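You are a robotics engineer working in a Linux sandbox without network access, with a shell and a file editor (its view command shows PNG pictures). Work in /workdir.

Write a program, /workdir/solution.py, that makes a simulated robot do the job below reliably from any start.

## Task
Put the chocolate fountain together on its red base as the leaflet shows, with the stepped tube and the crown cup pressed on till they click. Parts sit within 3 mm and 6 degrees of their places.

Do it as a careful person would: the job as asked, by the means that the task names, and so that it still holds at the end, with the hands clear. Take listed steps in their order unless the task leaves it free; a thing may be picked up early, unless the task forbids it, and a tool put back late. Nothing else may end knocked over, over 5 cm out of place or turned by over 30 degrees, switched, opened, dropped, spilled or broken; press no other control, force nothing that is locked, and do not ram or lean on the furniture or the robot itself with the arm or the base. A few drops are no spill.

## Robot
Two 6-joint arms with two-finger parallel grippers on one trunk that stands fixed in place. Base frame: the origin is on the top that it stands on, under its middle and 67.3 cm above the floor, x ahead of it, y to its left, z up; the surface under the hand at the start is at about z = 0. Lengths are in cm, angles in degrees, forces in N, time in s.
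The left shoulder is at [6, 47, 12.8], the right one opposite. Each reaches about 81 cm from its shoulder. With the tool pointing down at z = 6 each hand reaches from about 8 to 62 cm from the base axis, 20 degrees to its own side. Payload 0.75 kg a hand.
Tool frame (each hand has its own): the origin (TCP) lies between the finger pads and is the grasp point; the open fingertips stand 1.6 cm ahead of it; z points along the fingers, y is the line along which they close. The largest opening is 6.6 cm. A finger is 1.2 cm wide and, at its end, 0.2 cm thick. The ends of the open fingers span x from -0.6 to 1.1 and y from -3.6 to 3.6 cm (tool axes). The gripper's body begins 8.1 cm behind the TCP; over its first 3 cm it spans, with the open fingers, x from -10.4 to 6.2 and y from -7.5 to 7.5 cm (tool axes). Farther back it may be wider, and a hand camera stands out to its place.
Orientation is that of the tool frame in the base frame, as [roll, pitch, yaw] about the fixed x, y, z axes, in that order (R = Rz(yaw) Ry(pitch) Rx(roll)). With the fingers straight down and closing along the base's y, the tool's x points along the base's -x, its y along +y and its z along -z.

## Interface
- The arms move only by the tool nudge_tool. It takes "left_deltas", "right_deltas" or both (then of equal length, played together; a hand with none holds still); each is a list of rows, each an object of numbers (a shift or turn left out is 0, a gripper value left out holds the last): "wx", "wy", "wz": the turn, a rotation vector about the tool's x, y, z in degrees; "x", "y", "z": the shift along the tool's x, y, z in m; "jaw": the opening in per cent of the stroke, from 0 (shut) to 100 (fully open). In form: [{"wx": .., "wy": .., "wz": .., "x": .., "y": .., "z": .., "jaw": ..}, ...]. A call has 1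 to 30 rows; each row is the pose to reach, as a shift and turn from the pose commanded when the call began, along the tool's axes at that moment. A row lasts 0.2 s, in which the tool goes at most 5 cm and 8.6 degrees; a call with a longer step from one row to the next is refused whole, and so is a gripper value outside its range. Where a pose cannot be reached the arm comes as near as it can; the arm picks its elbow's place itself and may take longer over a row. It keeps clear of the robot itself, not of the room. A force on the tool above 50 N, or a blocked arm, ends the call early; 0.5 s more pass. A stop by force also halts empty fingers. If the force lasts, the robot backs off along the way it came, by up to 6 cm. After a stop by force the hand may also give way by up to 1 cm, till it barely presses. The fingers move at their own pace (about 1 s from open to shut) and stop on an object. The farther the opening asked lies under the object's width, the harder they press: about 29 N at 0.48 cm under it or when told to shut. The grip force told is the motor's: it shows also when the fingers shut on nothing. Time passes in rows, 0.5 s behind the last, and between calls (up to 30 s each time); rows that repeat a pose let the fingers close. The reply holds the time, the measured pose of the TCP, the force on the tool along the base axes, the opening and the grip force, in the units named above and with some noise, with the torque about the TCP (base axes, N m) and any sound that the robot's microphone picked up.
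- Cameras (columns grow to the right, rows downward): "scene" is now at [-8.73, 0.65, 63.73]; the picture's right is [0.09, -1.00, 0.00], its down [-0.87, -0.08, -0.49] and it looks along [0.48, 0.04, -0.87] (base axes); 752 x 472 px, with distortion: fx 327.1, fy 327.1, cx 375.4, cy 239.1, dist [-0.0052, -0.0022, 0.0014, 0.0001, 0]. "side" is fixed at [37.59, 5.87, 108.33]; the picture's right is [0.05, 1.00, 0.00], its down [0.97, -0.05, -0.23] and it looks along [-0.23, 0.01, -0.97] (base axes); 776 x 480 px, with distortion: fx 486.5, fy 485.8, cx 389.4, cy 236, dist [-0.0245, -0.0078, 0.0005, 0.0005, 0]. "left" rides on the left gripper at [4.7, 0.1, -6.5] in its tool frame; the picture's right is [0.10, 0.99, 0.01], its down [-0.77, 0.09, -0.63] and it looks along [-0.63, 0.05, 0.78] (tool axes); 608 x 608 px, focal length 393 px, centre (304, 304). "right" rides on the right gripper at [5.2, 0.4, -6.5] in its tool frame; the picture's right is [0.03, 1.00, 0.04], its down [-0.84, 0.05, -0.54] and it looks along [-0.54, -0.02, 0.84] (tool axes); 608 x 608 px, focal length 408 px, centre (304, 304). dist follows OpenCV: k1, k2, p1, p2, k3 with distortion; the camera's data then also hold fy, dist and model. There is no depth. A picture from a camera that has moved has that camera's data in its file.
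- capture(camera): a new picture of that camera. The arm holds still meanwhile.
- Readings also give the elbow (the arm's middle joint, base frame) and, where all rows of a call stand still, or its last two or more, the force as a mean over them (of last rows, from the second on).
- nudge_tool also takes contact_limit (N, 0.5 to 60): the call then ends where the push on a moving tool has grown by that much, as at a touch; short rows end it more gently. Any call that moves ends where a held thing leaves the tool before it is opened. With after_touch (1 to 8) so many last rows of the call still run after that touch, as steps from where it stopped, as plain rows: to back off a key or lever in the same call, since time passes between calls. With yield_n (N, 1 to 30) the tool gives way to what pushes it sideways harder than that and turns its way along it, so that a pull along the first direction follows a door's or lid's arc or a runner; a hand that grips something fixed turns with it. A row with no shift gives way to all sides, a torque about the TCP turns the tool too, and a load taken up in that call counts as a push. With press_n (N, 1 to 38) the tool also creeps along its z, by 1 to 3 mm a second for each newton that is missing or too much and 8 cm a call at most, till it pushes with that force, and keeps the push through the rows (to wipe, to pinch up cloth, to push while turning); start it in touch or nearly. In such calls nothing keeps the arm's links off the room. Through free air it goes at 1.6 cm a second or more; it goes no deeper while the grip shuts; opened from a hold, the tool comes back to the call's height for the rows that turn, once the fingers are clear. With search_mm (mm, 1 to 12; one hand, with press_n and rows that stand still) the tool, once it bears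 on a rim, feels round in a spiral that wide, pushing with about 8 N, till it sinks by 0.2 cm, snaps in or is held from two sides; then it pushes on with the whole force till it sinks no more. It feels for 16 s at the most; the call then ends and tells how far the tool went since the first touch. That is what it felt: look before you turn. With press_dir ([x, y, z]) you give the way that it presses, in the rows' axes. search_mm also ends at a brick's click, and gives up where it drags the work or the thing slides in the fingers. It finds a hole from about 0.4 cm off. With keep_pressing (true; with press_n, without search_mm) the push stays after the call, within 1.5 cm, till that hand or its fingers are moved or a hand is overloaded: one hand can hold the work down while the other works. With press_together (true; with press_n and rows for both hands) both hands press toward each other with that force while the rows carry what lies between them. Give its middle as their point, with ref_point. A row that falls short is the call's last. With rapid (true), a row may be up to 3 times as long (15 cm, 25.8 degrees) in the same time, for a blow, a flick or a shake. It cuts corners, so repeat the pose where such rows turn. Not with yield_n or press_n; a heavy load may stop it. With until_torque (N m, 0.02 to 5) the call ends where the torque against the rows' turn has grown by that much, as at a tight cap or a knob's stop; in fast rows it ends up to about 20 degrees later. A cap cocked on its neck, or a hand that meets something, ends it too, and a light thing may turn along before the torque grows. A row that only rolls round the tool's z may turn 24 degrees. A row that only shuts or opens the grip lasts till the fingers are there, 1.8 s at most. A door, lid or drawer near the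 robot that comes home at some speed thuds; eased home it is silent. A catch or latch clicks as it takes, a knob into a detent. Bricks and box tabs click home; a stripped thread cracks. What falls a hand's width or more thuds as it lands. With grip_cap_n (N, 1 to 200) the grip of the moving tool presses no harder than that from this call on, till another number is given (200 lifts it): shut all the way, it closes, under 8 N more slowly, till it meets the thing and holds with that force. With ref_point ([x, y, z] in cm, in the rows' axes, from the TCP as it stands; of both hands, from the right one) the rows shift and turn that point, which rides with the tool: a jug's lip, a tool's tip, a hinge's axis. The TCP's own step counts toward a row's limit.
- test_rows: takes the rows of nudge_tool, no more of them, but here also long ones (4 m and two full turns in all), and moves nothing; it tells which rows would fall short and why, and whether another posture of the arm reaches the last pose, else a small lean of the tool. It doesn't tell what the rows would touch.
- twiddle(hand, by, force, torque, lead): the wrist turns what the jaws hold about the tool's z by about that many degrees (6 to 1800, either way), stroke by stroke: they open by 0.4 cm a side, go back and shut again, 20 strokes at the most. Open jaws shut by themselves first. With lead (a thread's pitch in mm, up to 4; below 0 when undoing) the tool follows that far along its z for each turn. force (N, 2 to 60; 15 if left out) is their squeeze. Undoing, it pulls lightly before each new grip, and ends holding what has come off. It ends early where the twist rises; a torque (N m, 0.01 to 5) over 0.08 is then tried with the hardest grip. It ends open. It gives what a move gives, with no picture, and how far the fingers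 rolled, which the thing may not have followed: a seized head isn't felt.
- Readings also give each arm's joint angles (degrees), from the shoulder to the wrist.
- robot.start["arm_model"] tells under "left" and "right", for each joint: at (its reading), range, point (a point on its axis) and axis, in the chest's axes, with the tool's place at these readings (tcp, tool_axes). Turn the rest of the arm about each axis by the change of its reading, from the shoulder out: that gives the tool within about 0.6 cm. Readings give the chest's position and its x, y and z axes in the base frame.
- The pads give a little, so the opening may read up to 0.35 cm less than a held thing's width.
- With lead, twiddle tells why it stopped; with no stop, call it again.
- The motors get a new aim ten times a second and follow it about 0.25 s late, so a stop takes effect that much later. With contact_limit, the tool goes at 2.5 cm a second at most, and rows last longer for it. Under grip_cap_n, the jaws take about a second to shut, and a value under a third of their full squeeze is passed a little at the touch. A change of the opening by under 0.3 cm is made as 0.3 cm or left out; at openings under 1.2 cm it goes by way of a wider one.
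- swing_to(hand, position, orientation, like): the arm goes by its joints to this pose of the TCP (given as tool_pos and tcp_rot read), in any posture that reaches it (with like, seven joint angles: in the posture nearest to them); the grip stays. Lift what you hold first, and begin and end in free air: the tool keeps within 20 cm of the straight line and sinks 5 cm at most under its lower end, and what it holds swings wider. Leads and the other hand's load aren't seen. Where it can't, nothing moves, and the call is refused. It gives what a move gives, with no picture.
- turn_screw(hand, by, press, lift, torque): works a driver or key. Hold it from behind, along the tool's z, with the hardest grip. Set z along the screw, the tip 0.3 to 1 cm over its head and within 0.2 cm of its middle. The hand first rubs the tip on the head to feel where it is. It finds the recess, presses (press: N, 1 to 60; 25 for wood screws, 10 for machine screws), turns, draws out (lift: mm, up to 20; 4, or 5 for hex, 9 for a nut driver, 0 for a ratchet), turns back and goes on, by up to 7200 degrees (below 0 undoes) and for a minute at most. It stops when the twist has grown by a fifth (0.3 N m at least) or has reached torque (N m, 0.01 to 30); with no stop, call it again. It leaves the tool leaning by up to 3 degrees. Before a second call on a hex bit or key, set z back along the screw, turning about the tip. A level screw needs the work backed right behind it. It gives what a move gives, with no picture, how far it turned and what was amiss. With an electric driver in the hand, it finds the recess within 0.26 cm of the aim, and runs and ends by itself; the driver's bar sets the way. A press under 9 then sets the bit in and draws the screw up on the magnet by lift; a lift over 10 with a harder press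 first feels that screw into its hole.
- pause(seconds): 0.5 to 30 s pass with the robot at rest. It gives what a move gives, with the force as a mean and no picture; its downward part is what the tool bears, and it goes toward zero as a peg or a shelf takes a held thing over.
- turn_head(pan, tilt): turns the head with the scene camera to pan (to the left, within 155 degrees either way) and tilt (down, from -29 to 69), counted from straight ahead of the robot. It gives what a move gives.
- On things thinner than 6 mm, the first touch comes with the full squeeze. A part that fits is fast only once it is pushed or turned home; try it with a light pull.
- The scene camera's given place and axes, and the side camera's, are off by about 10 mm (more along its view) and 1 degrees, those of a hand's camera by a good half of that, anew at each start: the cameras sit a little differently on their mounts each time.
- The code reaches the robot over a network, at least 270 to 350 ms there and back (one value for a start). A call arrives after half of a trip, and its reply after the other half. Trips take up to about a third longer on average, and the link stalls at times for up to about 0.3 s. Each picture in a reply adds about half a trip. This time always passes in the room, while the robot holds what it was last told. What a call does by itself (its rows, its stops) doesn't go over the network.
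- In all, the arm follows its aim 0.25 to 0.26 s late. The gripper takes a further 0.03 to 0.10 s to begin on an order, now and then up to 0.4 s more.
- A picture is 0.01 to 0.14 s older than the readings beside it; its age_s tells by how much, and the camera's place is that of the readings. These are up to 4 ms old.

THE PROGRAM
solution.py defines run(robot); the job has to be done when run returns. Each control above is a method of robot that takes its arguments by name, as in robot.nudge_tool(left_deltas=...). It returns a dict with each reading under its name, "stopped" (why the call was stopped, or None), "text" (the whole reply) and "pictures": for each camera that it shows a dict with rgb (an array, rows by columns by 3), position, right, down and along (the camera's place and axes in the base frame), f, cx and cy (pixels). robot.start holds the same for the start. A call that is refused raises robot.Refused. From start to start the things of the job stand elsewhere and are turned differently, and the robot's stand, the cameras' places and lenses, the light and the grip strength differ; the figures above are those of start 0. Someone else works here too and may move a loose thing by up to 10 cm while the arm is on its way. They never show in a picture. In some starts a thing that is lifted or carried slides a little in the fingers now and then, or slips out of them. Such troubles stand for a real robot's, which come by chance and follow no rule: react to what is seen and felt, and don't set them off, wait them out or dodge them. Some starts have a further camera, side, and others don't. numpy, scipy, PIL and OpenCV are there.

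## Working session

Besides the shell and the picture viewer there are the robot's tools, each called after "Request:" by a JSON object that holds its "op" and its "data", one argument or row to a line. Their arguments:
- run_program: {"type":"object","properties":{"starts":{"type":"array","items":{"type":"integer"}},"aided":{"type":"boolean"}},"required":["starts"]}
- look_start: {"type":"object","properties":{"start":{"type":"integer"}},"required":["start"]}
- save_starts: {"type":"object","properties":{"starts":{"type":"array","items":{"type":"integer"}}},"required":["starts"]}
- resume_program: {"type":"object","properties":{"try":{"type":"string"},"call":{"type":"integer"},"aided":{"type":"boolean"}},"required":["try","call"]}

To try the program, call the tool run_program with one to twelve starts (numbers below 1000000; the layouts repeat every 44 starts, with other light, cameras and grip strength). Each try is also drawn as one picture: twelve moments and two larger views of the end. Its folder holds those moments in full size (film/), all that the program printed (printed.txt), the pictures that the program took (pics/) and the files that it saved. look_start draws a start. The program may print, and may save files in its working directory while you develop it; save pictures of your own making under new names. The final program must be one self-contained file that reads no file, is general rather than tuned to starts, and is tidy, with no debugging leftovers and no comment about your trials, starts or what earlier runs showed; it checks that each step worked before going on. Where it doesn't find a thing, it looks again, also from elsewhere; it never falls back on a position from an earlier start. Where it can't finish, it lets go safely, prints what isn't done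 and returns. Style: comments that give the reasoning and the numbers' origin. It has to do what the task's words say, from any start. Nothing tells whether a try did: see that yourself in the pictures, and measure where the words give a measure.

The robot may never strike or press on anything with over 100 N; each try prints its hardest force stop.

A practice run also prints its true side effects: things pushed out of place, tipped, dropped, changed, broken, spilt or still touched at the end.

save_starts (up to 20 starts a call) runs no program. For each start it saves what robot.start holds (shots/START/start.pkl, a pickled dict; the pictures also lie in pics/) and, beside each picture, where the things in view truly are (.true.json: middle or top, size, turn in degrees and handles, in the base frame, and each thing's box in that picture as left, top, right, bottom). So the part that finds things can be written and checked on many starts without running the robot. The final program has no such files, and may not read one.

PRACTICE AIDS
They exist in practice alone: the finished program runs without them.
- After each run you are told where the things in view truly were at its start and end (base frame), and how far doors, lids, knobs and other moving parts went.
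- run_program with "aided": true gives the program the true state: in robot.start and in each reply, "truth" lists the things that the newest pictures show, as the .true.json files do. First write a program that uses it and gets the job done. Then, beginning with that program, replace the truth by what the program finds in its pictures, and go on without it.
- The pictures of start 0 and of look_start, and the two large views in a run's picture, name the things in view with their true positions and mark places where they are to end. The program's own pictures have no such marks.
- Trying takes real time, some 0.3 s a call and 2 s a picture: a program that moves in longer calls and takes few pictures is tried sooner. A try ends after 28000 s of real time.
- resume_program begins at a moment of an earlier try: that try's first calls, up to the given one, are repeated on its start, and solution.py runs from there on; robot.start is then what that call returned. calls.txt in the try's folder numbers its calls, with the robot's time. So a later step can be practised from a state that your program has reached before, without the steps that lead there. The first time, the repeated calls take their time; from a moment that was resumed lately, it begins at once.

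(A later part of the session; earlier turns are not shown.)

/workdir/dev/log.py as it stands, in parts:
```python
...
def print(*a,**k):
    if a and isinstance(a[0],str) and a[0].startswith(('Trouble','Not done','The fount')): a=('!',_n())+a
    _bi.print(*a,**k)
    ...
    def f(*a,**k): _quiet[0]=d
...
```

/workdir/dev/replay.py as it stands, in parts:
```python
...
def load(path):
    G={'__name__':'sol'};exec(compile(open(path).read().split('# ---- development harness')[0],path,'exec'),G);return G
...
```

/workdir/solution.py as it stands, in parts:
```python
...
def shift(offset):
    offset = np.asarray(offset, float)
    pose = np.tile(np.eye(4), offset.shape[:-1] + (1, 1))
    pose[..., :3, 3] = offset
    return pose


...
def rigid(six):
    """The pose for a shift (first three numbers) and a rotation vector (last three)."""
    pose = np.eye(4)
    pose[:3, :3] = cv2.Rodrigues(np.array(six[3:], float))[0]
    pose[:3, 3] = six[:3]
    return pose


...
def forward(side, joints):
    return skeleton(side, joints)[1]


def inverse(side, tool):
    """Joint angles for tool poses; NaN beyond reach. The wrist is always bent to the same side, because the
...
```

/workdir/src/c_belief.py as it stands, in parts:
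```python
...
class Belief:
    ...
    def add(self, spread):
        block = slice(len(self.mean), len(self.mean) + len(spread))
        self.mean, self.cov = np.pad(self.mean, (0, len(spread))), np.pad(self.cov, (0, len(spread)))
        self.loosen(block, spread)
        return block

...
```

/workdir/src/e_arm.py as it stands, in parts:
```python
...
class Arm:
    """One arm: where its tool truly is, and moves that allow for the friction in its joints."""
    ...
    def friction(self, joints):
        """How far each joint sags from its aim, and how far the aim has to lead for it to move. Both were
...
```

```bash
cd /workdir && cat src/h_survey.py src/j_scout.py; cat dev/log.py dev/harness.py dev/calls.py dev/ed.py; ls; ls runs 2>/dev/null | tail -20
```

```text
# ------------------------------------------------------------------------------------------------ survey

# Cubes of 1 cm over all that the arms reach, up to the height of the tallest thing there, the leaflet.
CUBES = np.moveaxis(np.mgrid[-25:86, -72:76, 0.5:26], 0, -1).astype(np.float32)
BLOCK = 1.4  # height of the drying peg's block, on which the auger may stand


def disc(radius):
    return cv2.getStructuringElement(cv2.MORPH_ELLIPSE, (2 * radius + 1,) * 2)


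def bare_wood(view, camera):
    """The pixels that show the bare table and the heading of its grain; None if the view has too little of it. The
    wood has one tint, and streaks that all run one way; things have edges across them, another tint or no streaks."""
    rows, columns = np.indices(view.clear.shape)
    flat = (np.dstack([columns, rows]) - view.centre) / view.focal
    rays = np.dstack([flat, np.ones(rows.shape)]) @ camera[:3, :3].T
    spots = camera[:2, 3] + rays[..., :2] * camera[Z, 3] / np.maximum(-rays[..., 2:], 1e-3)
    glare = view.rgb.max(2) > 248
    # The wood is learnt from the stretch between the arms, which is mostly bare.
    sample = (abs(spots - [30, 0]) < [22, 50]).all(2) & (view.clear > 0) & ~glare & (rows % 5 + columns % 5 == 0)
    if sample.sum() < 150:
        return None
    smooth = np.log(blur(view.rgb, 1.3) + 25)
    dx, dy = (cv2.Sobel(smooth, -1, *order) / 8 for order in ((1, 0), (0, 1)))

    def change(heading, where=...):
        way = turn(Z, heading)[:3, Y] @ camera[:3, :3]
        way = way[:2] - way[Z] * flat[where]
        return abs(dx[where] * way[..., :1] + dy[where] * way[..., 1:]).max(-1) / norm(way, axis=-1)

    few = sample.nonzero()
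    grain = min(range(-30, 31), key=lambda heading: np.minimum(change(heading, few), 0.02).mean())
    along, across = change(grain), change(grain + 90)
    tint = blur(smooth - smooth.mean(2, keepdims=True), 1.5)
    odd = norm(tint - np.median(tint[few], 0), axis=2)
    plain = ((along < 0.008 + 3 * np.median(along[few])) & (across < 0.03 + 3 * np.median(across[few]))
             & (glare | (odd < 0.06 + 1.5 * np.median(odd[few]))))
    plain = cv2.morphologyEx(np.uint8(plain), cv2.MORPH_CLOSE, disc(1)) & view.clear
    inner = np.float32(cv2.erode(plain, disc(2)))
    usual = np.average((across - along)[few], weights=inner[few] + 1e-9)
    streaked = blur(np.minimum(across - along, 2 * usual) * inner, 7) > 0.25 * usual * blur(inner, 7)
    wood = cv2.morphologyEx(plain & (streaked | glare), cv2.MORPH_OPEN, disc(7))
    patches = ndimage.label(wood)[0]
    wood &= np.bincount(patches.ravel())[patches] > 2500
    return ndimage.binary_dilation(wood, iterations=6, mask=plain), grain  # shadows round things drown the streaks


def rests(part):
    """The ways in which a part can rest on the table, each as a list of poses with its middle over the origin."""
    skin = apply(part.belief.stretch(), part.shape.skin)
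    tipped = turn(Y, np.arange(1.0 if part.name in (BASE, BASIN) else 181.0)) @ lift(-skin[:, Z].mean())
    height = -apply(tipped, skin)[..., Z].min(1)
    for tilt in np.flatnonzero(height == ndimage.minimum_filter1d(height, 15, mode="mirror")):
        yield lift(height[tilt]) @ turn(Z, np.arange(0, 360 if tilt % 180 else 1, 15)) @ tipped[tilt]
    if part.name == AUGER:
        yield [lift(BLOCK * part.belief.stretch()[Z, Z])]


def guesses_at(part, pose, spread, bonus=0.0):
    """Guesses for a part that rests near a pose over the table. The auger's flight may be turned any way."""
    anchor = shift(apply(pose, UP * part.height / 2)) @ turn(Z, bearing(pose[:3, Z]))
    if 10 < lean(pose) < 170:
        spreads, own_axis = [spread, spread, 0.1, 0, 0.02, spread / 5], X
    else:
        spreads, own_axis = [spread, spread, 0.1 if part.name == AUGER else 0.03, 0.005, 0.005, 0], Z
    spreads[3 + own_axis] = 0.4 * part.keyed
    return [Guess(bonus, None, anchor, spreads, inv(anchor) @ pose @ turn(Z, spin)) for spin in part.spins]


class Survey:
    """Pictures of the table from many sides, and what they tell together: which cubes are filled, and by what."""

    def __init__(self, cell):
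        self.cell, self.belief = cell, cell.belief
        self.views, self.woods = [], {}
        self.filled = self.on_table = self.footed = None

    def add(self, *views):
        for view in views:
            # The pictures are matched only after the arms have moved on, so each keeps a slop of its own.
            view.chain = view.chain + [self.belief.add(np.multiply(SLOP, 2))]
        self.views += views
        self.align(views, self.cell.known())
        woods = {view: bare_wood(view, self.belief.pose(view.chain)) for view in views}
        self.woods.update({view: wood for view, wood in woods.items() if wood})

    def align(self, views, parts):
        """Corrects views by parts that have been found, the plainest sights first."""
        for view, part in sorted(product(views, parts), key=lambda pair: -self.cell.sight(*pair)):
            self.cell.measure(view, part)

    def count(self):
        """Works out for each cube what share of the views see an unknown thing there, and where the table ends."""
        votes = np.zeros((2, *CUBES.shape[:3]))
        for view, (wood, _) in self.woods.items():
            into_camera = inv(self.belief.pose(view.chain))
            unexplained = copy(view)
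            unexplained.clear = view.clear.copy()
            for known in FEET + [part.skin for part in self.cell.known()]:
                unexplained.cover(apply(into_camera, known))
            pixels = view.pixels(apply(into_camera @ lift(self.cell.table), CUBES))
            seen = view.at(np.where(wood, 2, unexplained.clear), pixels)
            votes += [seen == 1, seen == 2]
        self.filled = (votes[0] + 0.15) / (votes.sum(0) + 0.3)
        plan = CUBES[:, :, 0]
        for part in self.cell.known():
            self.filled[cKDTree(part.skin[:, :2]).query(plan[..., :2])[0] < min(2, part.radius - 0.6)] = 0
        # The table's sides run across its grain. Between the arms' feet and the leaflet both are in plain sight.
        patches = ndimage.label(self.filled[..., 0] < 0.33)[0]
        top = patches == np.bincount(patches[patches > 0]).argmax()
        grain = np.median([grain for _, grain in self.woods.values()])
        depth, width, _ = np.moveaxis(apply(turn(Z, -grain), plan), -1, 0)
        right, left = np.percentile(width[top & (abs(plan[..., X] - 30) < 11)], [1, 99])
        self.on_table = (width > right) & (width < left) & (depth > np.percentile(depth[top], 0.5))
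        self.on_table &= ((plan[..., X] > 13) | (abs(plan[..., Y]) < 38)) & (norm(plan, axis=-1) > 9)  # not on FEET
        self.footed = (self.filled[..., :3].mean(2) > 0.35) & (votes[0, ..., 0] > 1)

    def clutter(self):
        """Points on the things that are no known parts. They stand on the table, so a column of cubes counts
        only if its foot is filled, and only as far up as it is filled on the whole."""
        self.count()
        heights = np.pad(np.cumsum(self.filled - 0.6, 2), ((0, 0), (0, 0), (1, 0))).argmax(2)
        heights *= self.on_table & self.footed
        solid = CUBES[..., Z] < ndimage.grey_opening(heights, 2)[..., None]
        return CUBES[solid & ~ndimage.binary_erosion(solid)] + self.cell.table * UP

    def candidates(self, part):
        """The resting poses in which a part best fills the filled cubes while those round it are empty."""
        self.count()
        places = np.argwhere((self.filled[..., 1] > 0.4) & self.on_table)
        around = np.mgrid[-14:15, -14:15, :26].reshape(3, -1).T
        filled, dice = np.pad(self.filled, ((0, 14), (0, 14), (0, 0)), constant_values=1), np.random.default_rng(0)
        for poses in rests(part):
            rated, chosen = [], []
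            for pose in poses:
                skin = cKDTree(apply(pose @ self.belief.stretch(), part.shape.skin))
                away = skin.query(around + 0.5 * UP, distance_upper_bound=3.5)[0]
                filling = 0
                for sign, zone in ((1, away < 0.6), (-1, (away > 2) & (away < 3.5))):
                    x, y, z = dice.permutation(around[zone])[:300].T
                    filling = filling + sign * filled[places[:, :1] + x, places[:, 1:] + y, z].mean(1)
                rated += [(filling[i], shift(CUBES[(*places[i], 0)] * [1, 1, 0]) @ pose)
                          for i in np.argsort(-filling)[:80]]
            for filling, pose in sorted(rated, key=lambda entry: -entry[0]):
                ends = apply(pose, [0 * UP, part.height * UP])
                if filling > 0.1 and len(chosen) < 7 and all(abs(ends - other).max() > 3.5 for other in chosen):
                    chosen.append(ends)
                    yield filling, pose

    def find(self, part, match, hints):
        """Finds a part if it matches that well somewhere; gives the likeliest places for it."""
        guesses = [guess for filling, pose in self.candidates(part)
                   for guess in guesses_at(part, pose, 0.6, filling / 2 + 0.12 * (abs(lean(pose) - part.lean) < 20))]
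        places = []
        for place in self.cell.choose(part, guesses + hints, self.views, match):
            if all(norm(place - other) > 8 for other in places):
                places.append(place)
        if part.known:
            self.align(self.views, [part])
        return places


# ---------------------------------------------------------------------------------------------- scouting

# Postures from which a hand's camera looks down from about 50 cm: far out, then drawn in.
LOOKOUTS = {side: np.array([[inward * waist, 8, -30, 0, 72, 165] for waist in (0, 32, 65)]
                           + [[inward * waist, -22, -15, 0, 72, 165] for waist in (95, 60, 25, -10)], float)
            for side, inward in (("left", -1), ("right", 1))}
SEARCH_ORDER = (BASE, BASIN, LARGE, MIDDLE, SMALL, WIDE, CROWN, STEPPED, AUGER, GUIDE)  # the plainest first
SURE = 0.45  # a part that matches less well than this from afar gets a closer look


def pin_heading(view, base):
    """By how much the base's square pin is turned in the base's frame, from the edges of its top face."""
    sides = turn(Z, np.arange(0.0, 360, 90))
    points = np.vstack(apply(sides, np.linspace([0.35, -0.28, 0], [0.35, 0.28, 0], 6))) + base.shape.height * UP
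    headings = np.arange(90.0)
    solids = inv(base.belief.pose(view.chain)) @ base.pose @ base.belief.stretch() @ turn(Z, headings)
    pixels, normals = view.project(solids, points, np.repeat(sides[:, :3, Y], 6, 0))
    nudges = np.mgrid[-3:3.1:0.5, -3:3.1:0.5].reshape(2, -1).T[:, None, None]
    match = view.agreement(view.field, pixels + nudges, normals).mean(-1).max(0)
    return np.degrees(np.angle(match @ np.exp(4j * np.radians(headings)))) / 4


class Scout(Cell):
    """Finds out how things stand."""

    def wake(self):
        """Lifts both hands out of the still unknown room, and finds how their cameras sit."""
        for arm in self.arms.values():
            arm.sweep([np.where([1, 0, 0, 1, 0, 1], arm.joints, PARKED)], pace=3.5)
        for arm in self.arms.values():
            self.park(arm)
        for arm in self.arms.values():
            for posture in LOOKOUTS[arm.side]:
                mount, match = true_mount(self.look(arm.side), arm.mount, arm.opening)
                if match > 0.75:  # a dark background behind a finger lowers it from 0.8
                    arm.mount = mount
                    break
                self.travel(arm, posture)
            else:
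                raise Trouble(f"the {arm.side} camera does not make out its fingers")
            self.park(arm)

    def close_looks(self, target, distance, slope):
        """Views of a point from the hands that get there, with the camera kept above all that may stand about."""
        for arm in sorted(self.arms.values(), key=lambda arm: norm(SHOULDER[arm.side] - target)):
            if self.aim_camera(arm, self.room(arm), target, distance, slope, lambda places: places[:, Z] > 23):
                view = self.look(arm.side)
                self.measure(view, *self.known())
                self.park(arm)
                yield view

    def track_tower(self, view):
        """Measures the tower, which someone may have moved; True if some of it was seen."""
        tower = sorted(self.tower(), key=lambda part: -part.radius * self.sight(view, part))
        for part in tower[:2]:
            if self.measure(view, part) or part.radius > 4 and self.track(view, part, self.parts[BASE].block,
                                                                         [4, 4, 0, 0, 0, 0]):
                self.measure(view, *[other for other in tower if other is not part])
                return True
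        return bool(self.measure(view, *tower[2:]))

    def survey(self, hints):
        """Looks the table over and finds all loose parts anew. `hints` gives further guesses for a part."""
        from_hands, from_head = [], []
        for arm in self.arms.values():
            self.park(arm)
        for arm in self.arms.values():
            arm.set_jaws(STROKE)
            for posture in LOOKOUTS[arm.side]:
                self.travel(arm, posture)
                from_hands.append(self.look(arm.side))
            self.park(arm)
        for pan in (0, -30, 30):
            self.robot.turn_head(pan=pan, tilt=58)
            from_head.append(self.look("scene"))
        for part in self.known(*self.tower()):
            part.forget()
        if self.tower():
            self.track_tower(from_head[0])
        survey, unknowns = Survey(self), len(self.belief.mean)
        try:
            # The head's pictures agree among themselves at once; those of the hands are tied in by base and basin.
            for views, names in ((from_head, SEARCH_ORDER[:2]), (from_hands, SEARCH_ORDER)):
                survey.add(*views)
                missing = [self.parts[name] for name in names if not self.parts[name].known]
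                places = {part: survey.find(part, SURE, hints(part)) for part in missing}
            for part in missing:
                for place in places[part][:3]:
                    if not part.known:
                        self.clutter = survey.clutter()
                        survey.add(*self.close_looks(place, 27, 45 if place[Z] > 6 else 70))
                        survey.find(part, part.match, hints(part))
            self.clutter = survey.clutter()
        finally:
            self.belief.drop_from(unknowns)

    def find_pin(self):
        """Turns the base's frame so that its axes run along the sides of the pin."""
        base = self.parts[BASE]
        for view in self.close_looks(apply(base.pose, base.height * UP), 16, 80):
            base.tail = base.tail @ turn(Z, pin_heading(view, base))
            return
        raise Trouble("neither camera gets over the base")




# ---- development logging
np.set_printoptions(precision=2,suppress=True,linewidth=200)
import time as _time, builtins as _bi
_J=[None]
def _n(): return len(_J[0].robot.calls)-1
def print(*a,**k):
    if a and isinstance(a[0],str) and a[0].startswith(('Trouble','Not done','The fount')): a=('!',_n())+a
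    _bi.print(*a,**k)
def _wrap(cls,name,before=None,after=None):
    f=getattr(cls,name)
    def g(s,*a,**k):
        if before: before(s,*a,**k)
        r=f(s,*a,**k)
        if after: after(s,r,*a,**k)
        return r
    setattr(cls,name,g)
_S=[];_quiet=[0]
def _flush():
    if _S: print('   #',*_S);_S.clear()
def P(*a): _flush();print(*a)
def _q(d):
    def f(*a,**k): _quiet[0]=d
    return f
def _st(d): return f"{d.offset} lean {lean(inv(d.cell.belief.pose(d.place))@d.part.pose):.1f} F {d.arm.read('wrist_force')}"
def _fit(f,r,*a):
    if f.score is not None and not _quiet[0]: _S.append(f'{f.part.name[:4] if f.part.name!=GUIDE else "guid"} {f.score:.2f}')
def _look(s,r,c,*a):
    _flush()
    if not _quiet[0]: _S.append(f'{_n()} {c[0]}')
def _parts(s,*a):
    _quiet[0]=0;P('surveyed',_n(),'size',s.belief.mean[s.belief.size],'table',round(s.table,2),'cpu',round(_time.process_time()))
    for p in s.known(): P('   ',p.name,apply(p.pose,UP*p.height/2),round(lean(p.pose)),'tower' if p.support else '',_err(p))
_wrap(Cell,'__init__',after=lambda s,r,*a:_J.__setitem__(0,s))
_wrap(Fit,'__init__',after=_fit)
_wrap(Cell,'look',after=_look)
_wrap(Scout,'survey',_q(1),_parts)
_wrap(Survey,'find',after=lambda s,r,p,m,h:P('  find',p.name,_n(),m,p.known,np.array(r[:3]).round().tolist()) if m!=SURE or not p.known else 0)
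_wrap(Scout,'find_pin',after=lambda s,r:P('pin',round(bearing(s.parts[BASE].pose[:3,X])%90)))
_wrap(Planner,'next_move',after=lambda s,m,*a:P('==',s.part.name,_n(),m.arm.side,m.grip.slope,f'ease {m.ease:.2f}',m.hover.round(),'' if m.spot is None else f'RELAY {m.spot[:3,3]}','cpu',round(_time.process_time())))
_wrap(Arm,'set_jaws',after=lambda s,r,o,**k:P(' gripped',_n(),s.opening,s.read('grasp_force')) if o==0 else 0)
_wrap(Job,'pick',after=lambda s,r,m:P(' picked',round(m.grip.width,2),s.belief.mean[m.grip.part.block]*[1,1,1,57,57,57],_err(m.grip.part)))
_wrap(Job,'bring',after=lambda s,r,a,*x:P(' brought',_n(),a.posture.round()))
_wrap(Cell,'aim_camera',after=lambda s,r,a,room,t,*x:P(' aimed',a.side,r,a.posture.round(),(s.belief.pose(a.camera_chain())[:3,3]-t).round()))
_wrap(Descent,'observe',after=lambda d,r:P(' seen' if r else ' UNSEEN',_st(d),'hand',d.cell.belief.mean[d.part.block][:5]*[1,1,1,57,57],_err(d.part)))
_D=[None]
_wrap(Descent,'sink',lambda d,*a,**k:_D.__setitem__(0,d),lambda d,r,g,*a,**k:(_D.__setitem__(0,None),P(' sunk' if d.height<=g else ' STALL',_n(),round(g,2),_st(d))))
_wrap(Arm,'glide',after=lambda s,r,*a:P('    down',_st(_D[0])) if _D[0] and _D[0].part is s.held else 0)
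_wrap(Arm,'push_down',after=lambda s,r,f:P(' pressed',_n(),f,s.heard_snap,(inv(_J[0].seat(s.held))@s.held.pose)[:3,3] if s.held else s.pose[:3,3],s.read('wrist_force'),s.opening))
_wrap(Job,'inspect',after=lambda s,r,p:P(' released',p.name,(inv(s.seat(p))@p.pose)[:3,3],f'lean {lean(p.pose):.1f}','HOME' if s.is_home(p) else 'NOT HOME',_err(p)))
_TN=dict(zip(SHAPES,['fountain base','steel basin','auger','wide tower tube','large tier','stepped tower tube','middle tier','small tier','crown cup','auger guide']))
def _err(p):
    T=_J[0].robot.truth;t,b=T.get(_TN[p.name]),T.get('fountain base');B=_J[0].parts[BASE]
    if not(t and b and p.known): return ''
    return f" ERR {apply(p.pose,UP*p.height/2)-t['centre']-apply(B.pose,UP*B.height/2)+b['centre']} t{t['tilt']}"+(f" yaw {(bearing(p.pose[:3,X])-t['yaw']+180)%360-180:.0f} key {(t['yaw']-b['yaw']+45)%90-45:.0f}" if p.keyed else '')
_OV={};_SNAP={}
def _ov(f,r,*a):
    if f.score is not None and not _quiet[0]: _OV.setdefault(_n(),[]).append((f.part.name,f.score,f.good,f.pixels.astype(np.float32),f.belief.relative(f.part.chain(),f.view.chain,f.mean)[0],np.diag(f.belief.stretch(f.mean)),f.points.astype(np.float32),f.belief.pose(f.view.chain,f.mean)))
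_wrap(Fit,'__init__',after=_ov)
def _snap(s,p,*a):
    import copy as c
    _SNAP.setdefault(_n(),c.deepcopy(dict(part=p.name,mean=s.belief.mean,cov=s.belief.cov,clutter=s.clutter,clicked=[q.name for q in s.clicked],readings={k:v for k,v in s.readings.items() if k!='pictures'},
        arms={k:dict(joints=a.joints,aim=a.aim,stick=a.stick,mount=a.mount) for k,a in s.arms.items()},
        parts={k:(q.support and q.support.name,dict(anchor=q.anchor,tail=q.tail,lean=q.lean)) for k,q in s.parts.items()})))
_wrap(Job,'locate',_snap)


# ---- development harness: records every call for offline replay
import pickle as _pk, time as _tm, traceback as _tb
class _Rec:
    def __init__(s,robot):
        s._r=robot;s.start=robot.start;s.Refused=robot.Refused;s.calls=[('start',{},s._slim(robot.start))];s.truth={t['name']:t for t in robot.start.get('truth',[])}
    def _slim(s,r):
        r=dict(r)
        if 'pictures' in r: r['pictures']={c:{**p,'rgb':(p['rgb'].shape,int(p['rgb'].astype(np.int64).sum()))} for c,p in r['pictures'].items()}
        return r
    def __getattr__(s,n):
        def f(**k):
            try: r=getattr(s._r,n)(**k)
            except s.Refused as e:
                s.calls.append((n,k,str(e)));raise
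            s.truth.update({t['name']:t for t in r.get('truth') or []})
            s.calls.append((n,k,s._slim(r)));return r
        return f
_run=run
def run(robot):
    import sys
    rec=_Rec(robot);t=_tm.time();c=_tm.process_time();out=sys.stdout;sys.stdout=open('log.txt','w')
    try: _run(rec)
    except Exception: print(_tb.format_exc());print('! CRASH',_tb.format_exc().splitlines()[-1])
    finally:
        sys.stdout.close();sys.stdout=out
        print(*[l for l in open('log.txt') if l[0]=='!'][-6:],sep='',end='')
        _pk.dump(rec.calls,open('calls.pkl','wb'));_pk.dump((_OV,_SNAP),open('extra.pkl','wb'));print('real',round(_tm.time()-t),'cpu',round(_tm.process_time()-c))
"""calls.py RUN.START a b [-t]"""
import sys,pickle,numpy as np
from replay import rundir
c=pickle.load(open(rundir(sys.argv[1])+'/calls.pkl','rb'))
for i in range(int(sys.argv[2]),min(int(sys.argv[3])+1,len(c))):
    n,k,r=c[i]
    if n=='nudge_tool':
        s='left' if 'left_deltas' in k else 'right';rows=k[s+'_deltas']
        if isinstance(r,str): print(i,s,'REFUSED',r);continue
        q=(np.delete(r[s+'_joint angles'],2)-[0,0,90,0,0,0])*([-1,1,1,-1,1,-1] if s=='left' else 1)
        print(i,s[0],len(rows),r['clock'],q.round(1).tolist(),r[s+'_tool_pos'],r[s+'_wrist_force'],r[s+'_opening'],r['stopped'] or '',r.get('heard',''),{a:b for a,b in k.items() if 'deltas' not in a} or '',{a:b for a,b in r.items() if a not in c[0][2] and 'mean force' not in a and 'allow' not in a and a not in('heard','truth')} or '')
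        if '-t' in sys.argv: print(r['text'][:300])
    else: print(i,n,k)
def sub(f,a,b):
    import glob
    f=glob.glob(f'/workdir/src/{f}_*.py')[0] if len(f)==1 else f
    s=open(f).read();assert s.count(a)==1,(f,a,s.count(a));open(f,'w').write(s.replace(a,b))
def between(f,a,b,new):
    import glob
    f=glob.glob(f'/workdir/src/{f}_*.py')[0] if len(f)==1 else f
    s=open(f).read();assert s.count(a)==1,(f,a,s.count(a));i=s.index(a);k=s.index(b,i) if b else len(s);open(f,'w').write(s[:i]+new+s[k:])
__pycache__
dev
pics
runs
shots
solution.py
src
start0
v
018_start12
018_start15
018_start20
018_start22
018_start23
018_start24
018_start3
018_start4
018_start6
018_start8
019_start1
019_start3
020_start0
020_start18
020_start2
020_start28
020_start35
020_start5
020_start7
020_start8
```

```bash
cd /workdir && grep -n "pressed" runs/020_start{5,8,35,0,7,18}/log.txt; sed -n 1,200p dev/replay.py | head -60; cat dev/build.sh
```

```text
runs/020_start5/log.txt:284: pressed 359 24 True [ 0.14  0.25 -0.01] [-1.5 -4.7 23. ] 3.34
runs/020_start5/log.txt:432: pressed 524 24 True [-0.21 -0.46 -2.47] [-1.1  1.2 15.9] 4.33
runs/020_start8/log.txt:324: pressed 455 24 False [ 0.12 -1.05  0.09] [-3.3  6.9 22. ] 3.11
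runs/020_start8/log.txt:325: pressed 456 31 True [ 0.03 -1.47 -0.03] [-5.   9.4 30.9] 3.11
runs/020_start8/log.txt:474: pressed 647 24 True [0.64 0.54 0.01] [-2.1  0.9 22.9] 4.42
runs/020_start35/log.txt:329: pressed 477 24 True [-0.3   0.04 -0.15] [-1.5 -6.3 24.8] 3.03
runs/020_start0/log.txt:306: pressed 388 24 False [0.29 0.93 0.13] [-1.3 -5.4 24.2] 3.23
runs/020_start0/log.txt:307: pressed 389 31 True [0.53 1.19 0.07] [-1.7 -9.4 32.3] 3.23
runs/020_start0/log.txt:468: pressed 596 24 True [-0.11 -0.55 -0.01] [-0.9  1.9 25.6] 4.59
runs/020_start7/log.txt:295: pressed 386 24 True [-0.06  0.56 -0.  ] [-7.1 -9.5 23. ] 3.29
runs/020_start7/log.txt:455: pressed 580 24 True [-0.27 -0.42  0.02] [-1.6 -1.4 25.9] 4.72
runs/020_start18/log.txt:326: pressed 470 24 True [ 0.82  0.61 -0.6 ] [-1.9 -6.6 25. ] 3.28
"""replay.py RUN [calls to draw...] [-c use current solution.py] [-p print] [-r raw] [-sX scale]: replays a recorded run, draws fits to v/m.png"""
import sys,glob,pickle,os,io,contextlib,cv2,numpy as np
def rundir(r):
    r,_,s=str(r).partition('.');return glob.glob(f'/workdir/runs/{int(r):03d}_'+(f'start{s}' if s else '*'))[0]
class Done(BaseException): pass
class Fake:
    class Refused(Exception): pass
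    def __init__(s,d,upto=10**9):
        s.rec=pickle.load(open(d+'/calls.pkl','rb'));s.upto=upto
        c='/tmp/sums_'+os.path.basename(d)
        if not os.path.exists(c): pickle.dump({int(cv2.imread(f).astype(np.int64).sum()):f for f in glob.glob(d+'/pics/*.png')},open(c,'wb'))
        s.files=pickle.load(open(c,'rb'));s.start=s.fat(s.rec[0][2]);s.calls=s.rec[:1]
        s.truth={t['name']:t for t in s.start.get('truth') or []}
    def fat(s,r):
        r=dict(r)
        if 'pictures' in r: r['pictures']={c:{**p,'rgb':cv2.imread(s.files[p['rgb'][1]])[...,::-1].copy()} for c,p in r['pictures'].items()}
        return r
    def __getattr__(s,n):
        def f(**k):
            i=len(s.calls)
            if i>=len(s.rec) or i>s.upto: raise Done
            m,kk,r=s.rec[i]
            if m!=n or kk.get('camera')!=k.get('camera'): print('DIVERGED at',i,m,n,file=sys.stderr);raise Done
            s.calls.append(s.rec[i])
            if isinstance(r,str): raise s.Refused(r)
            s.truth.update({t['name']:t for t in r.get('truth') or []})
            return s.fat(r)
        return f
def load(path):
    G={'__name__':'sol'};exec(compile(open(path).read().split('# ---- development harness')[0],path,'exec'),G);return G
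def sheet(ims,scale,out='/workdir/v/m.png',cols=None):
    ims=[cv2.resize(i,None,fx=scale,fy=scale,interpolation=cv2.INTER_AREA) for i in ims]
    h=max(i.shape[0] for i in ims);w=max(i.shape[1] for i in ims);cols=cols or min(len(ims),max(1,1850//w))
    M=np.zeros((-(-len(ims)//cols)*h,cols*w,3),np.uint8)
    for k,i in enumerate(ims): r,c=divmod(k,cols);M[r*h:r*h+i.shape[0],c*w:c*w+i.shape[1]]=i
    cv2.imwrite(out,M)
def restore(G,R,snap):
    j=G['Job'](R);j.belief.mean,j.belief.cov,j.clutter=snap['mean'].copy(),snap['cov'].copy(),snap['clutter'];j.readings.update(snap['readings'])
    j.clicked={j.parts[n] for n in snap['clicked']}
    for k,v in snap['arms'].items(): j.arms[k].__dict__.update(v)
    for k,(s,v) in snap['parts'].items(): j.parts[k].__dict__.update(v,support=s and j.parts[s])
    return j
if __name__=='__main__':
    os.system('rm -f /workdir/v/m.png')
    a=sys.argv[1:];d=rundir(a[0]);want=[int(x) for x in a[1:] if x.isdigit()]
    sc=float(next((x[2:] for x in a if x.startswith('-s')),1 if len(want)<=3 else .75))
    R=Fake(d,max(want) if want else 10**9);OV,SN=pickle.load(open(d+'/extra.pkl','rb'))
    if '-c' in a:
        G=load('/workdir/solution.py');at=int(next((x[2:] for x in a if x.startswith('-f')),min(want,default=0)));at=max([k for k in SN if k<=at],default=0)
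        try:
            if at:
                R.calls=R.rec[:at+1]
                for c in R.calls: R.truth.update({t['name']:t for t in isinstance(c[2],dict) and c[2].get('truth') or []})
                j=restore(G,R,SN[at]);p=j.parts[SN[at]['part']]
                if p.name=='base': j.locate(p);j.find_pin()
                for n in G['SEATS']: j.install(j.parts[n])
            else: G['run'](R)
        except Done: pass
        G['_flush']();OV=G['_OV']
    ims=[]
#!/bin/bash
# usage: build.sh [extra files appended after src]
cd /workdir; cat src/*.py "$@" > solution.py; python3 -m py_compile solution.py
```

```bash
cd /workdir/dev && python3 calls.py 20.8 452 464 | cut -c1-260; python3 calls.py 20.0 386 394 | cut -c1-260;  python3 - <<'E'
import pickle
c=pickle.load(open('/workdir/runs/020_start8/calls.pkl','rb'))
print(c[456][2]['text'])
print(c[457][1])
E
```

```text
452 l 1 925.2 [-47.0, 33.5, -18.4, -69.8, 54.9, 92.4] [35.73, -7.45, 18.26] [-4.0, 3.9, 1.1] 3.14    
453 capture {'camera': 'left'}
454 capture {'camera': 'right'}
455 l 15 930.7 [-46.9, 34.5, -17.3, -76.2, 53.9, 97.8] [35.98, -8.05, 18.11] [-3.3, 6.9, 22.0] 3.11   {'press_n': 24, 'press_dir': [0.9062705786822657, 0.003344329698894482, 0.4226848159962416]} 
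456 l 15 934.7 [-47.0, 35.0, -16.2, -79.9, 53.5, 100.9] [35.96, -8.27, 17.89] [-5.0, 9.4, 30.9] 3.11  snap {'press_n': 31, 'press_dir': [0.9349209647760661, -0.007008583021196268, 0.3547867942669576]} 
457 l 1 935.8 [-47.0, 35.0, -16.2, -80.0, 53.5, 100.9] [35.96, -8.28, 17.89] [-5.6, 9.5, 31.9] 3.11    
458 l 1 937.3 [-46.3, 35.6, -16.1, -80.5, 52.8, 101.3] [36.81, -8.02, 17.15] [0.8, 2.1, 27.1] 5.4    
459 l 6 939.3 [-41.1, 33.8, -7.0, -75.5, 57.1, 107.3] [37.71, -2.2, 12.31] [4.2, -3.9, -1.1] 5.43    
460 capture {'camera': 'left'}
461 capture {'camera': 'right'}
462 l 27 947.4 [-20.8, -36.2, -0.9, 12.6, 95.1, -15.5] [27.48, 43.52, 42.07] [1.4, 0.0, 2.3] 5.43    
463 r 1 948.6 [81.4, 4.6, -0.9, -38.6, 78.2, 87.3] [24.27, -7.94, 24.75] [-0.3, 0.2, 2.6] 6.16    
464 r 22 954.0 [73.4, 7.6, 44.0, -60.5, 63.4, 136.3] [28.65, -25.45, 5.75] [-1.0, 1.5, 2.2] 6.16    
386 capture {'camera': 'right'}
387 capture {'camera': 'left'}
388 r 15 613.3 [97.2, 5.7, 19.8, -76.6, 44.0, 100.2] [13.44, 1.86, 20.04] [-1.3, -5.4, 24.2] 3.23   {'press_n': 24, 'press_dir': [0.8493949269529143, 0.005483552828680114, 0.5277292759692495]} 
389 r 15 617.1 [97.2, 6.0, 20.8, -80.3, 43.7, 103.2] [13.54, 1.99, 19.93] [-1.7, -9.4, 32.3] 3.23  snap {'press_n': 31, 'press_dir': [0.8845353130345888, -0.011946797643507515, 0.466320226905146]} 
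390 r 1 618.1 [97.2, 6.0, 20.8, -80.3, 43.7, 103.3] [13.54, 2.0, 19.93] [-1.9, -9.1, 32.2] 3.23    
391 r 1 619.5 [97.5, 6.7, 21.1, -80.4, 43.6, 102.9] [13.25, 2.05, 19.11] [-1.1, -2.8, 28.7] 5.54    
392 r 6 621.5 [103.9, 2.5, 26.9, -72.0, 49.4, 102.1] [9.8, -2.36, 17.32] [-0.6, 2.8, -1.4] 5.54    
393 capture {'camera': 'left'}
394 capture {'camera': 'right'}
clock: 934.7
left_tool_pos: [35.96, -8.27, 17.89]
left_tcp_rot: [176.6, 71.1, 72.7]
left_wrist_force: [-5.0, 9.4, 30.9]
left_mean force: [-4.53, 8.74, 28.52]
left_torque: [0.22, 0.64, -0.14]
left_opening: 3.11
left_grasp_force: 33.5
left_joint angles: [47.0, 35.0, 0.0, 73.8, 79.9, 53.5, -100.9]
left_elbow: [21.1, 30.9, 33.99]
right_tool_pos: [24.17, -7.89, 24.79]
right_tcp_rot: [175.2, 38.5, 177.9]
right_wrist_force: [0.6, 0.3, 1.8]
right_mean force: [-0.17, 0.24, 1.37]
right_torque: [-0.07, 0.06, -0.05]
right_opening: 6.55
right_grasp_force: 0.0
right_joint angles: [81.4, 4.6, 0.0, 88.9, -38.2, 78.4, 87.0]
right_elbow: [7.21, -38.7, 42.19]
left joints allow a turn about the tool's z of: [70.0, -280.0]
chest position: [0.02, -0.01, 12.79]
chest axes: [[1.0, 0.0, 0.0004], [0.0, 1.0, -0.0001], [-0.0004, 0.0001, 1.0]]
head pan, tilt: [30.0, 58.1]
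heard: snap
{'left_deltas': [{'x': 0.0, 'y': 0.0, 'z': -1.7763568394002505e-17, 'wx': 1.3526673513699055e-15, 'wy': 1.9659682473716817e-15, 'wz': 1.3256869115699578e-16}]}
```

```bash
cd /workdir/dev && cat > stiff.py <<'E'
import pickle,glob,numpy as np
from replay import load
G=load('/workdir/solution.py');globals().update({k:v for k,v in G.items() if not k.startswith('_') and k!='print'})
def jac(side,q):
    T=forward(side,q);J=[]
    for i in range(6):
        d=forward(side,q+1e-4*np.eye(6)[i]);J.append(np.r_[(d-T)[:3,3]/100,Rotation.from_matrix(d[:3,:3]@T[:3,:3].T).as_rotvec()]/np.radians(1e-4))
    return np.array(J)
def state(r,s):
    t=shift(r[s+'_tool_pos']);t[:3,:3]=Rotation.from_euler('xyz',r[s+'_tcp_rot'],degrees=True).as_matrix()
    q=inverse(s,t);return q,jac(s,q)@np.r_[r[s+'_wrist_force'],r[s+'_torque']]
def rowpose(w): return rigid(np.r_[[100*w.get(a,0) for a in 'xyz'],np.radians([w.get(a,0) for a in('wx','wy','wz')])])
if __name__=='__main__':
  for d in sorted(glob.glob('/workdir/runs/020*')):
    c=pickle.load(open(d+'/calls.pkl','rb'));A=[];B=[];N=[]
    for i in range(2,len(c)):
        n,k,r=c[i]
        if isinstance(r,str) or isinstance(c[i-1][2],str): continue
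        if n=='capture' and 'left_tool_pos' in r and 'left_tool_pos' in c[i-1][2]:
            N.append(state(r,'left')[1]-state(c[i-1][2],'left')[1])
        if n!='nudge_tool' or 'press_n' in k or r['stopped']: continue
        s='left' if 'left_deltas' in k else 'right';D=rowpose(k[s+'_deltas'][-1])
        if norm(D[:3,3])>3: continue
        j=i-1
        while s+'_tool_pos' not in c[j][2]: j-=1
        q0,t0=state(c[j][2],s);q1,t1=state(r,s)
        A.append(inverse(s,forward(s,q0)@D)-q1);B.append(t0-t1)
    A,B=np.array(A),np.array(B);ok=np.isfinite(A).all(1);A,B=A[ok],B[ok]
    K=(A*B).sum(0)/(A*A).sum(0)
    print(d[-8:],len(A),'K',K.round(3),'res',(B-A*K).std(0).round(2),'sig',B.std(0).round(2),'noise',np.std(N,0).round(2) if N else '')
E
python3 stiff.py
```

```text
0_start0 341 K [0.37 0.82 1.84 0.18 0.01 0.07] res [0.45 0.92 0.75 0.21 0.61 0.05] sig [0.46 1.05 1.09 0.22 0.61 0.05] noise 
_start18 256 K [ 0.3   0.69  1.44  0.05  0.03 -0.  ] res [0.52 0.7  0.6  0.2  0.51 0.04] sig [0.52 0.78 0.8  0.2  0.51 0.04] noise 
0_start2 49 K [-0.17  1.3   1.35  0.06 -0.23  0.02] res [0.34 0.66 0.65 0.19 0.49 0.03] sig [0.34 0.94 0.81 0.19 0.5  0.03] noise 
_start28 30 K [0.15 1.8  2.35 0.1  0.07 0.02] res [0.43 0.94 0.82 0.14 0.46 0.03] sig [0.43 1.21 1.12 0.14 0.46 0.03] noise 
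_start35 207 K [0.09 0.55 0.85 0.07 0.12 0.03] res [0.41 0.91 0.68 0.29 0.57 0.05] sig [0.41 0.96 0.81 0.29 0.57 0.05] noise 
0_start5 321 K [ 0.33  0.64  1.55  0.23 -0.09  0.03] res [0.47 1.21 0.92 0.29 0.64 0.04] sig [0.47 1.28 1.12 0.3  0.64 0.04] noise 
0_start7 330 K [ 0.2   0.5   1.68  0.09 -0.38  0.  ] res [0.53 0.92 0.76 0.24 0.77 0.04] sig [0.53 0.98 1.12 0.24 0.78 0.04] noise 
0_start8 318 K [ 0.67  0.69  1.66 -0.02 -0.06  0.01] res [0.54 1.23 0.89 0.24 0.72 0.04] sig [0.55 1.32 1.21 0.24 0.72 0.04] noise 
```

```bash
cd /workdir/dev && cat > stiff2.py <<'E'
from stiff import *
fr=lambda s,q:Arm.friction(type('A',(),{'side':s}),q)
A=[];B=[]
for d in sorted(glob.glob('/workdir/runs/020*')+glob.glob('/workdir/runs/019*')):
    c=pickle.load(open(d+'/calls.pkl','rb'))
    for i in range(2,len(c)-4):
        n,k,r=c[i]
        if 'press_n' not in k or 'press_n' in c[i+1][1]: continue
        s='left' if 'left_deltas' in k else 'right'
        qp,tp=state(r,s);D=np.eye(4);j=i
        while c[j+1][0]=='nudge_tool' and s+'_deltas' in c[j+1][1] and j<i+3: j+=1;D=D@rowpose(c[j][1][s+'_deltas'][-1])
        qf,tf=state(c[j][2],s);ql=state(c[j-1][2],s)[0];sag,band=fr(s,qf)
        cmd=inverse(s,forward(s,qf-sag+np.sign(qf-ql)*band)@inv(D))
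        dq=cmd-qp+fr(s,qp)[0]
        print(d[-7:],i,j-i,s[0],'dq',dq.round(1),'tau',(-tp).round(1),'Ff',c[j][2][s+'_wrist_force'],'cmd-meas',(forward(s,cmd)-forward(s,qp))[:3,3].round(1))
        if j-i==3 and norm(c[j][2][s+'_wrist_force'])<8: A.append(dq);B.append(-tp)
A,B=np.array(A),np.array(B);C=(A*B).sum(0)/(B*B).sum(0);print('deg/Nm',C,'K Nm/rad',57.3/C,'res',(A-B*C).std(0))
E
python3 stiff2.py
```

```text
_start3 376 3 r dq [-0.3  3.5  1.9 -1.8 -0.8 -1.3] tau [-0.5 13.1  8.3 -2.4 -2.5 -0.2] Ff [3.3, 2.7, -1.7] cmd-meas [-0.  -0.7 -3.6]
_start0 389 3 r dq [-0.1  4.4  2.6  2.3 -1.2  2.2] tau [-0.  15.7 10.2  3.4 -2.4  0.3] Ff [-0.6, 2.8, -1.4] cmd-meas [-0.2 -0.7 -4.9]
_start0 596 3 l dq [ 0.   2.1  2.4 -0.9  0.  -1.5] tau [ 0.2 11.6  9.3 -1.6  1.5 -0.2] Ff [0.8, -0.5, -3.0] cmd-meas [-0.3  0.3 -2.5]
start18 470 3 r dq [ 0.1  3.6  1.7  1.9 -0.8  2. ] tau [ 0.4 13.5  8.   2.9 -2.3  0.2] Ff [0.4, 3.9, -0.4] cmd-meas [-0.4 -0.3 -3.7]
start35 477 2 r dq [-0.1  0.8 -0.5 -0.3  0.4  0.2] tau [ 0.  10.2  4.6 -3.  -4.  -0.3] Ff [-0.7, -0.1, -0.3] cmd-meas [0.2 0.1 0.5]
_start5 359 3 r dq [-0.2  3.   1.1 -2.4 -1.1 -2.2] tau [ 0.4  9.9  4.  -3.5 -3.2 -0.4] Ff [-3.9, -2.4, 1.0] cmd-meas [ 0.2 -0.3 -2.6]
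_start5 524 3 r dq [-0.1  1.6  1.1  0.8  0.4 -0. ] tau [-0.6  7.4  6.   1.1  1.1 -0. ] Ff [0.3, 1.0, -2.2] cmd-meas [-0.2 -0.2 -1.1]
_start7 386 3 r dq [ 0.1  3.6  1.6 -2.6 -1.  -3.3] tau [-0.8 12.8  5.  -3.4 -3.6 -0.5] Ff [-1.2, -0.7, -0.5] cmd-meas [-0.   0.  -3.7]
_start7 580 3 l dq [ 0.8  2.2  2.6 -2.  -0.4 -1.5] tau [ 1.  12.5  9.3 -2.4  1.5 -0.2] Ff [0.7, -0.8, -1.4] cmd-meas [ 0.   0.2 -2.7]
_start8 456 3 l dq [ 0.4  5.3  2.3  2.7 -1.   4.7] tau [ 0.1 18.7  9.7  4.3 -2.6  0.6] Ff [4.2, -3.9, -1.1] cmd-meas [ 0.3  0.8 -6.2]
_start8 647 3 l dq [ 0.3  3.1  2.2 -1.3  0.2 -1.6] tau [ 0.9 14.1  9.7 -1.9  2.3 -0.3] Ff [1.4, -6.6, 1.1] cmd-meas [ 0.   0.2 -3.6]
deg/Nm [0.34 0.25 0.24 0.69 0.29 7.2 ] K Nm/rad [166.57 226.06 234.2   82.81 197.58   7.96] res [0.24 0.52 0.22 0.14 0.26 0.17]
```

```bash
cd /workdir/dev && cat > drift.py <<'E'
from stiff import *
import sys
fr=lambda s,q:Arm.friction(type('A',(),{'side':s}),q)
for d in sorted(glob.glob('/workdir/runs/020*'))[:5]:
  c=pickle.load(open(d+'/calls.pkl','rb'))
  for s in('left','right'):
   for H in (1,2):
    q=state(c[0][2],s)[0];cmd=forward(s,q-fr(s,q)[0]);R=[]
    cmd[:3,:3]=np.diag([-1,1,-1])
    for i in range(1,len(c)):
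        n,k,r=c[i]
        if s+'_deltas' not in k: continue
        if 'press_n' in k or r['stopped'] or any('out of reach' in x for x in r): break
        D=rowpose(k[s+'_deltas'][-1])
        if H==2:
            M=np.eye(4);M[:3,:3]=cmd[:3,:3].T@forward(s,q)[:3,:3];D=M@D@inv(M)
        cmd=cmd@D;q=state(r,s)[0];f=forward(s,q-fr(s,q)[0])
        if len(k[s+'_deltas'])>8: R.append(np.r_[(cmd-f)[:3,3],np.degrees(Rotation.from_matrix(cmd[:3,:3]@f[:3,:3].T).as_rotvec())])
    R=np.array(R);m=len(R)//2
    print(d[-7:],s[0],c[0][2][s+'_tool_pos'],c[0][2][s+'_tcp_rot'],'H',H,len(R),'1st',R[:m].mean(0),'2nd',R[m:].mean(0),'sd',R.std(0))
E
python3 drift.py
```

```text
_start0 l [34.87, 5.28, 23.59] [179.1, -0.5, 179.7] H 1 35 1st [-0.09 -0.08  0.36  0.38  0.31  0.23] 2nd [-0.13 -0.09  0.46  0.41 -0.08  0.25] sd [0.24 0.18 0.38 0.43 0.51 0.2 ]
_start0 l [34.87, 5.28, 23.59] [179.1, -0.5, 179.7] H 2 35 1st [ 0.25 -0.66  2.32  0.24  0.91 -0.4 ] 2nd [-0.93 -1.03  5.06  0.75 -1.04  3.36] sd [0.7  0.35 1.64 1.81 1.66 2.12]
_start0 r [37.93, -35.14, 23.81] [-179.7, -0.6, -179.9] H 1 23 1st [ 0.18 -0.06  0.25  0.11  0.28 -0.09] 2nd [ 0.06  0.08  0.07 -0.1   0.34 -0.13] sd [0.19 0.19 0.39 0.44 0.6  0.21]
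_start0 r [37.93, -35.14, 23.81] [-179.7, -0.6, -179.9] H 2 23 1st [ 0.3   0.18  1.16  0.86  0.48 -0.1 ] 2nd [ 0.86  0.86  4.   -3.83  2.33 -0.07] sd [0.57 0.53 1.71 3.73 3.7  1.04]
start18 l [33.44, 11.13, 27.12] [179.1, -0.6, 179.6] H 1 98 1st [-0.34 -0.02  0.48  0.2  -0.16  0.29] 2nd [-0.62 -0.05  0.59  0.21 -0.06  0.28] sd [0.31 0.13 0.35 0.33 0.43 0.27]Traceback (most recent call last):
  File "/workdir/dev/drift.py", line 18, in <module>
    if len(k[s+'_deltas'])>8: R.append(np.r_[(cmd-f)[:3,3],np.degrees(Rotation.from_matrix(cmd[:3,:3]@f[:3,:3].T).as_rotvec())])
                                                                      ~~~~~~~~~~~~~~~~~~~~^^^^^^^^^^^^^^^^^^^^^^^
  File "scipy/spatial/transform/_rotation.pyx", line 1143, in scipy.spatial.transform._rotation.Rotation.from_matrix
ValueError: Non-positive determinant (left-handed or null coordinate frame) in rotation matrix 0: [[-1.04e+20 -4.65e+19 -8.55e+19]
 [-6.86e+19 -3.06e+19 -5.62e+19]
 [ 7.24e+17  3.22e+17  5.93e+17]].
```

```bash
cd /workdir/dev && python3 - <<'E'
import pickle,glob,re,collections
for d in sorted(glob.glob('/workdir/runs/020*')):
    c=pickle.load(open(d+'/calls.pkl','rb'));seen=set()
    for i,(n,k,r) in enumerate(c):
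        if isinstance(r,str): print(d[-7:],i,'REF',r);continue
        extra=[l for l in r['text'].splitlines() if not re.match(r'(clock|left|right|chest|head|heard|truth)',l)] if n=='nudge_tool' else []
        extra=[l for l in extra if not l.startswith((' ','-','['))]
        if r['stopped'] or extra:
            key=str(extra)[:40]
            if key not in seen: print(d[-7:],i,r['stopped'],str(extra)[:420])
            seen.add(key)
E
tail -32 /workdir/runs/020_start8/log.txt | cut -c1-200
```

```text
start18 180 stopped in row 6 (right hand): the held thing left the tool; the commanded pose is now the measured one ['stopped in row 6 (right hand): the held thing left the tool; the commanded pose is now the measured one']
start18 596 stopped in row 3 (right hand): the held thing left the tool; the commanded pose is now the measured one ['stopped in row 3 (right hand): the held thing left the tool; the commanded pose is now the measured one']
start28 125 stopped in row 13 (right hand): the held thing left the tool; the commanded pose is now the measured one ['stopped in row 13 (right hand): the held thing left the tool; the commanded pose is now the measured one']
start35 376 stopped in row 20 (right hand): the held thing left the tool; the commanded pose is now the measured one ['stopped in row 20 (right hand): the held thing left the tool; the commanded pose is now the measured one']
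 seen [2.37 0.72 5.19] lean 1.0 F [-1.7  2.6 -0.5] hand [ 0.24 -0.04 -0.06  2.22  3.02]  ERR [ 0.07  0.16 -0.05] t4
   # 676 l crow 0.68 guid 0.55 guid 0.60
   # 677 r midd 0.62 smal 0.69 crow 0.63 guid 0.47 guid 0.67
 seen [-0.04 -0.25  3.69] lean 5.0 F [ 2.2 -6.   1.6] hand [ 0.09 -0.02 -0.03 -1.13 -0.51]  ERR [ 0.06 -0.04 -0.05] t4
    down [-0.11  0.23  3.13] lean 0.4 F [-1.2  6.6 -2.8]
 sunk 678 3.15 [-0.11  0.23  3.13] lean 0.4 F [-1.2  6.6 -2.8]
   # 679 l smal 0.59 crow 0.52 guid 0.66 guid 0.61
   # 680 r midd 0.62 smal 0.68 crow 0.62 guid 0.56 guid 0.56
 seen [-0.17  0.34  3.15] lean 1.7 F [-1.2  6.6 -2.8] hand [ 0.14 -0.02 -0.03 -1.11  0.45]  ERR [ 0.02  0.13 -0.1 ] t2
   # 687 l crow 0.66 guid 0.60 guid 0.59
   # 688 r midd 0.63 smal 0.67 crow 0.65 guid 0.49 guid 0.68
 seen [ 0.08 -0.01  3.22] lean 0.9 F [-1.3  5.3 -2.4] hand [ 0.13 -0.02 -0.03 -1.16  0.26]  ERR [ 0.09  0.21 -0.13] t1
    down [-0.01  0.17  2.74] lean 0.3 F [-0.9  5.3 -1.8]
    down [-0.07 -0.12  2.29] lean 0.3 F [-0.3 -0.5  2. ]
    down [-0.11 -0.16  1.67] lean 0.2 F [ 1.3 -7.9  1.8]
    down [0.08 0.05 1.33] lean 0.3 F [ 2.6 -6.3  2. ]
    down [-0.01  0.02  1.08] lean 0.1 F [ 1.4 -6.1  1.4]
    down [ 0.03 -0.01  0.58] lean 0.2 F [ 2.5 -6.8  3. ]
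    down [ 0.02 -0.02  0.25] lean 0.2 F [ 2.6 -6.8  1.8]
    down [0.07 0.01 0.26] lean 0.2 F [ 2.  -4.8  1. ]
    down [0.05 0.03 0.25] lean 0.2 F [ 2.4 -4.8  3. ]
    down [-0.09  0.05  0.24] lean 0.2 F [-1.5  4.4  1.5]
    down [-0.06  0.03  0.2 ] lean 0.2 F [-2.3  5.4  0. ]
    down [-0.   -0.09  0.22] lean 0.4 F [ 1.9 -1.   4. ]
    down [ 0.   -0.06  0.22] lean 0.1 F [-1.7  6.4  0.2]
    down [0.01 0.04 0.23] lean 0.2 F [ 2.3 -6.6  3.8]
 STALL 702 0.2 [0.01 0.04 0.23] lean 0.2 F [ 2.3 -6.6  3.8]
   # 703 l smal 0.69 crow 0.66 guid 0.93 guid 0.91
   # 704 r midd 0.59 smal 0.67 crow 0.68
 seen [-0.07  0.01  0.27] lean 1.0 F [ 2.3 -6.6  3.8] hand [ 0.1  -0.01 -0.04 -0.25  0.59]  ERR [-0.04  0.19 -0.09] t1
! 706 Trouble: the left arm stopped short: row 1 (row 1: the arm can't take that pose from this posture; short by 0.0 cm and 6.0 degrees).
! 709 The fountain is put together.
```

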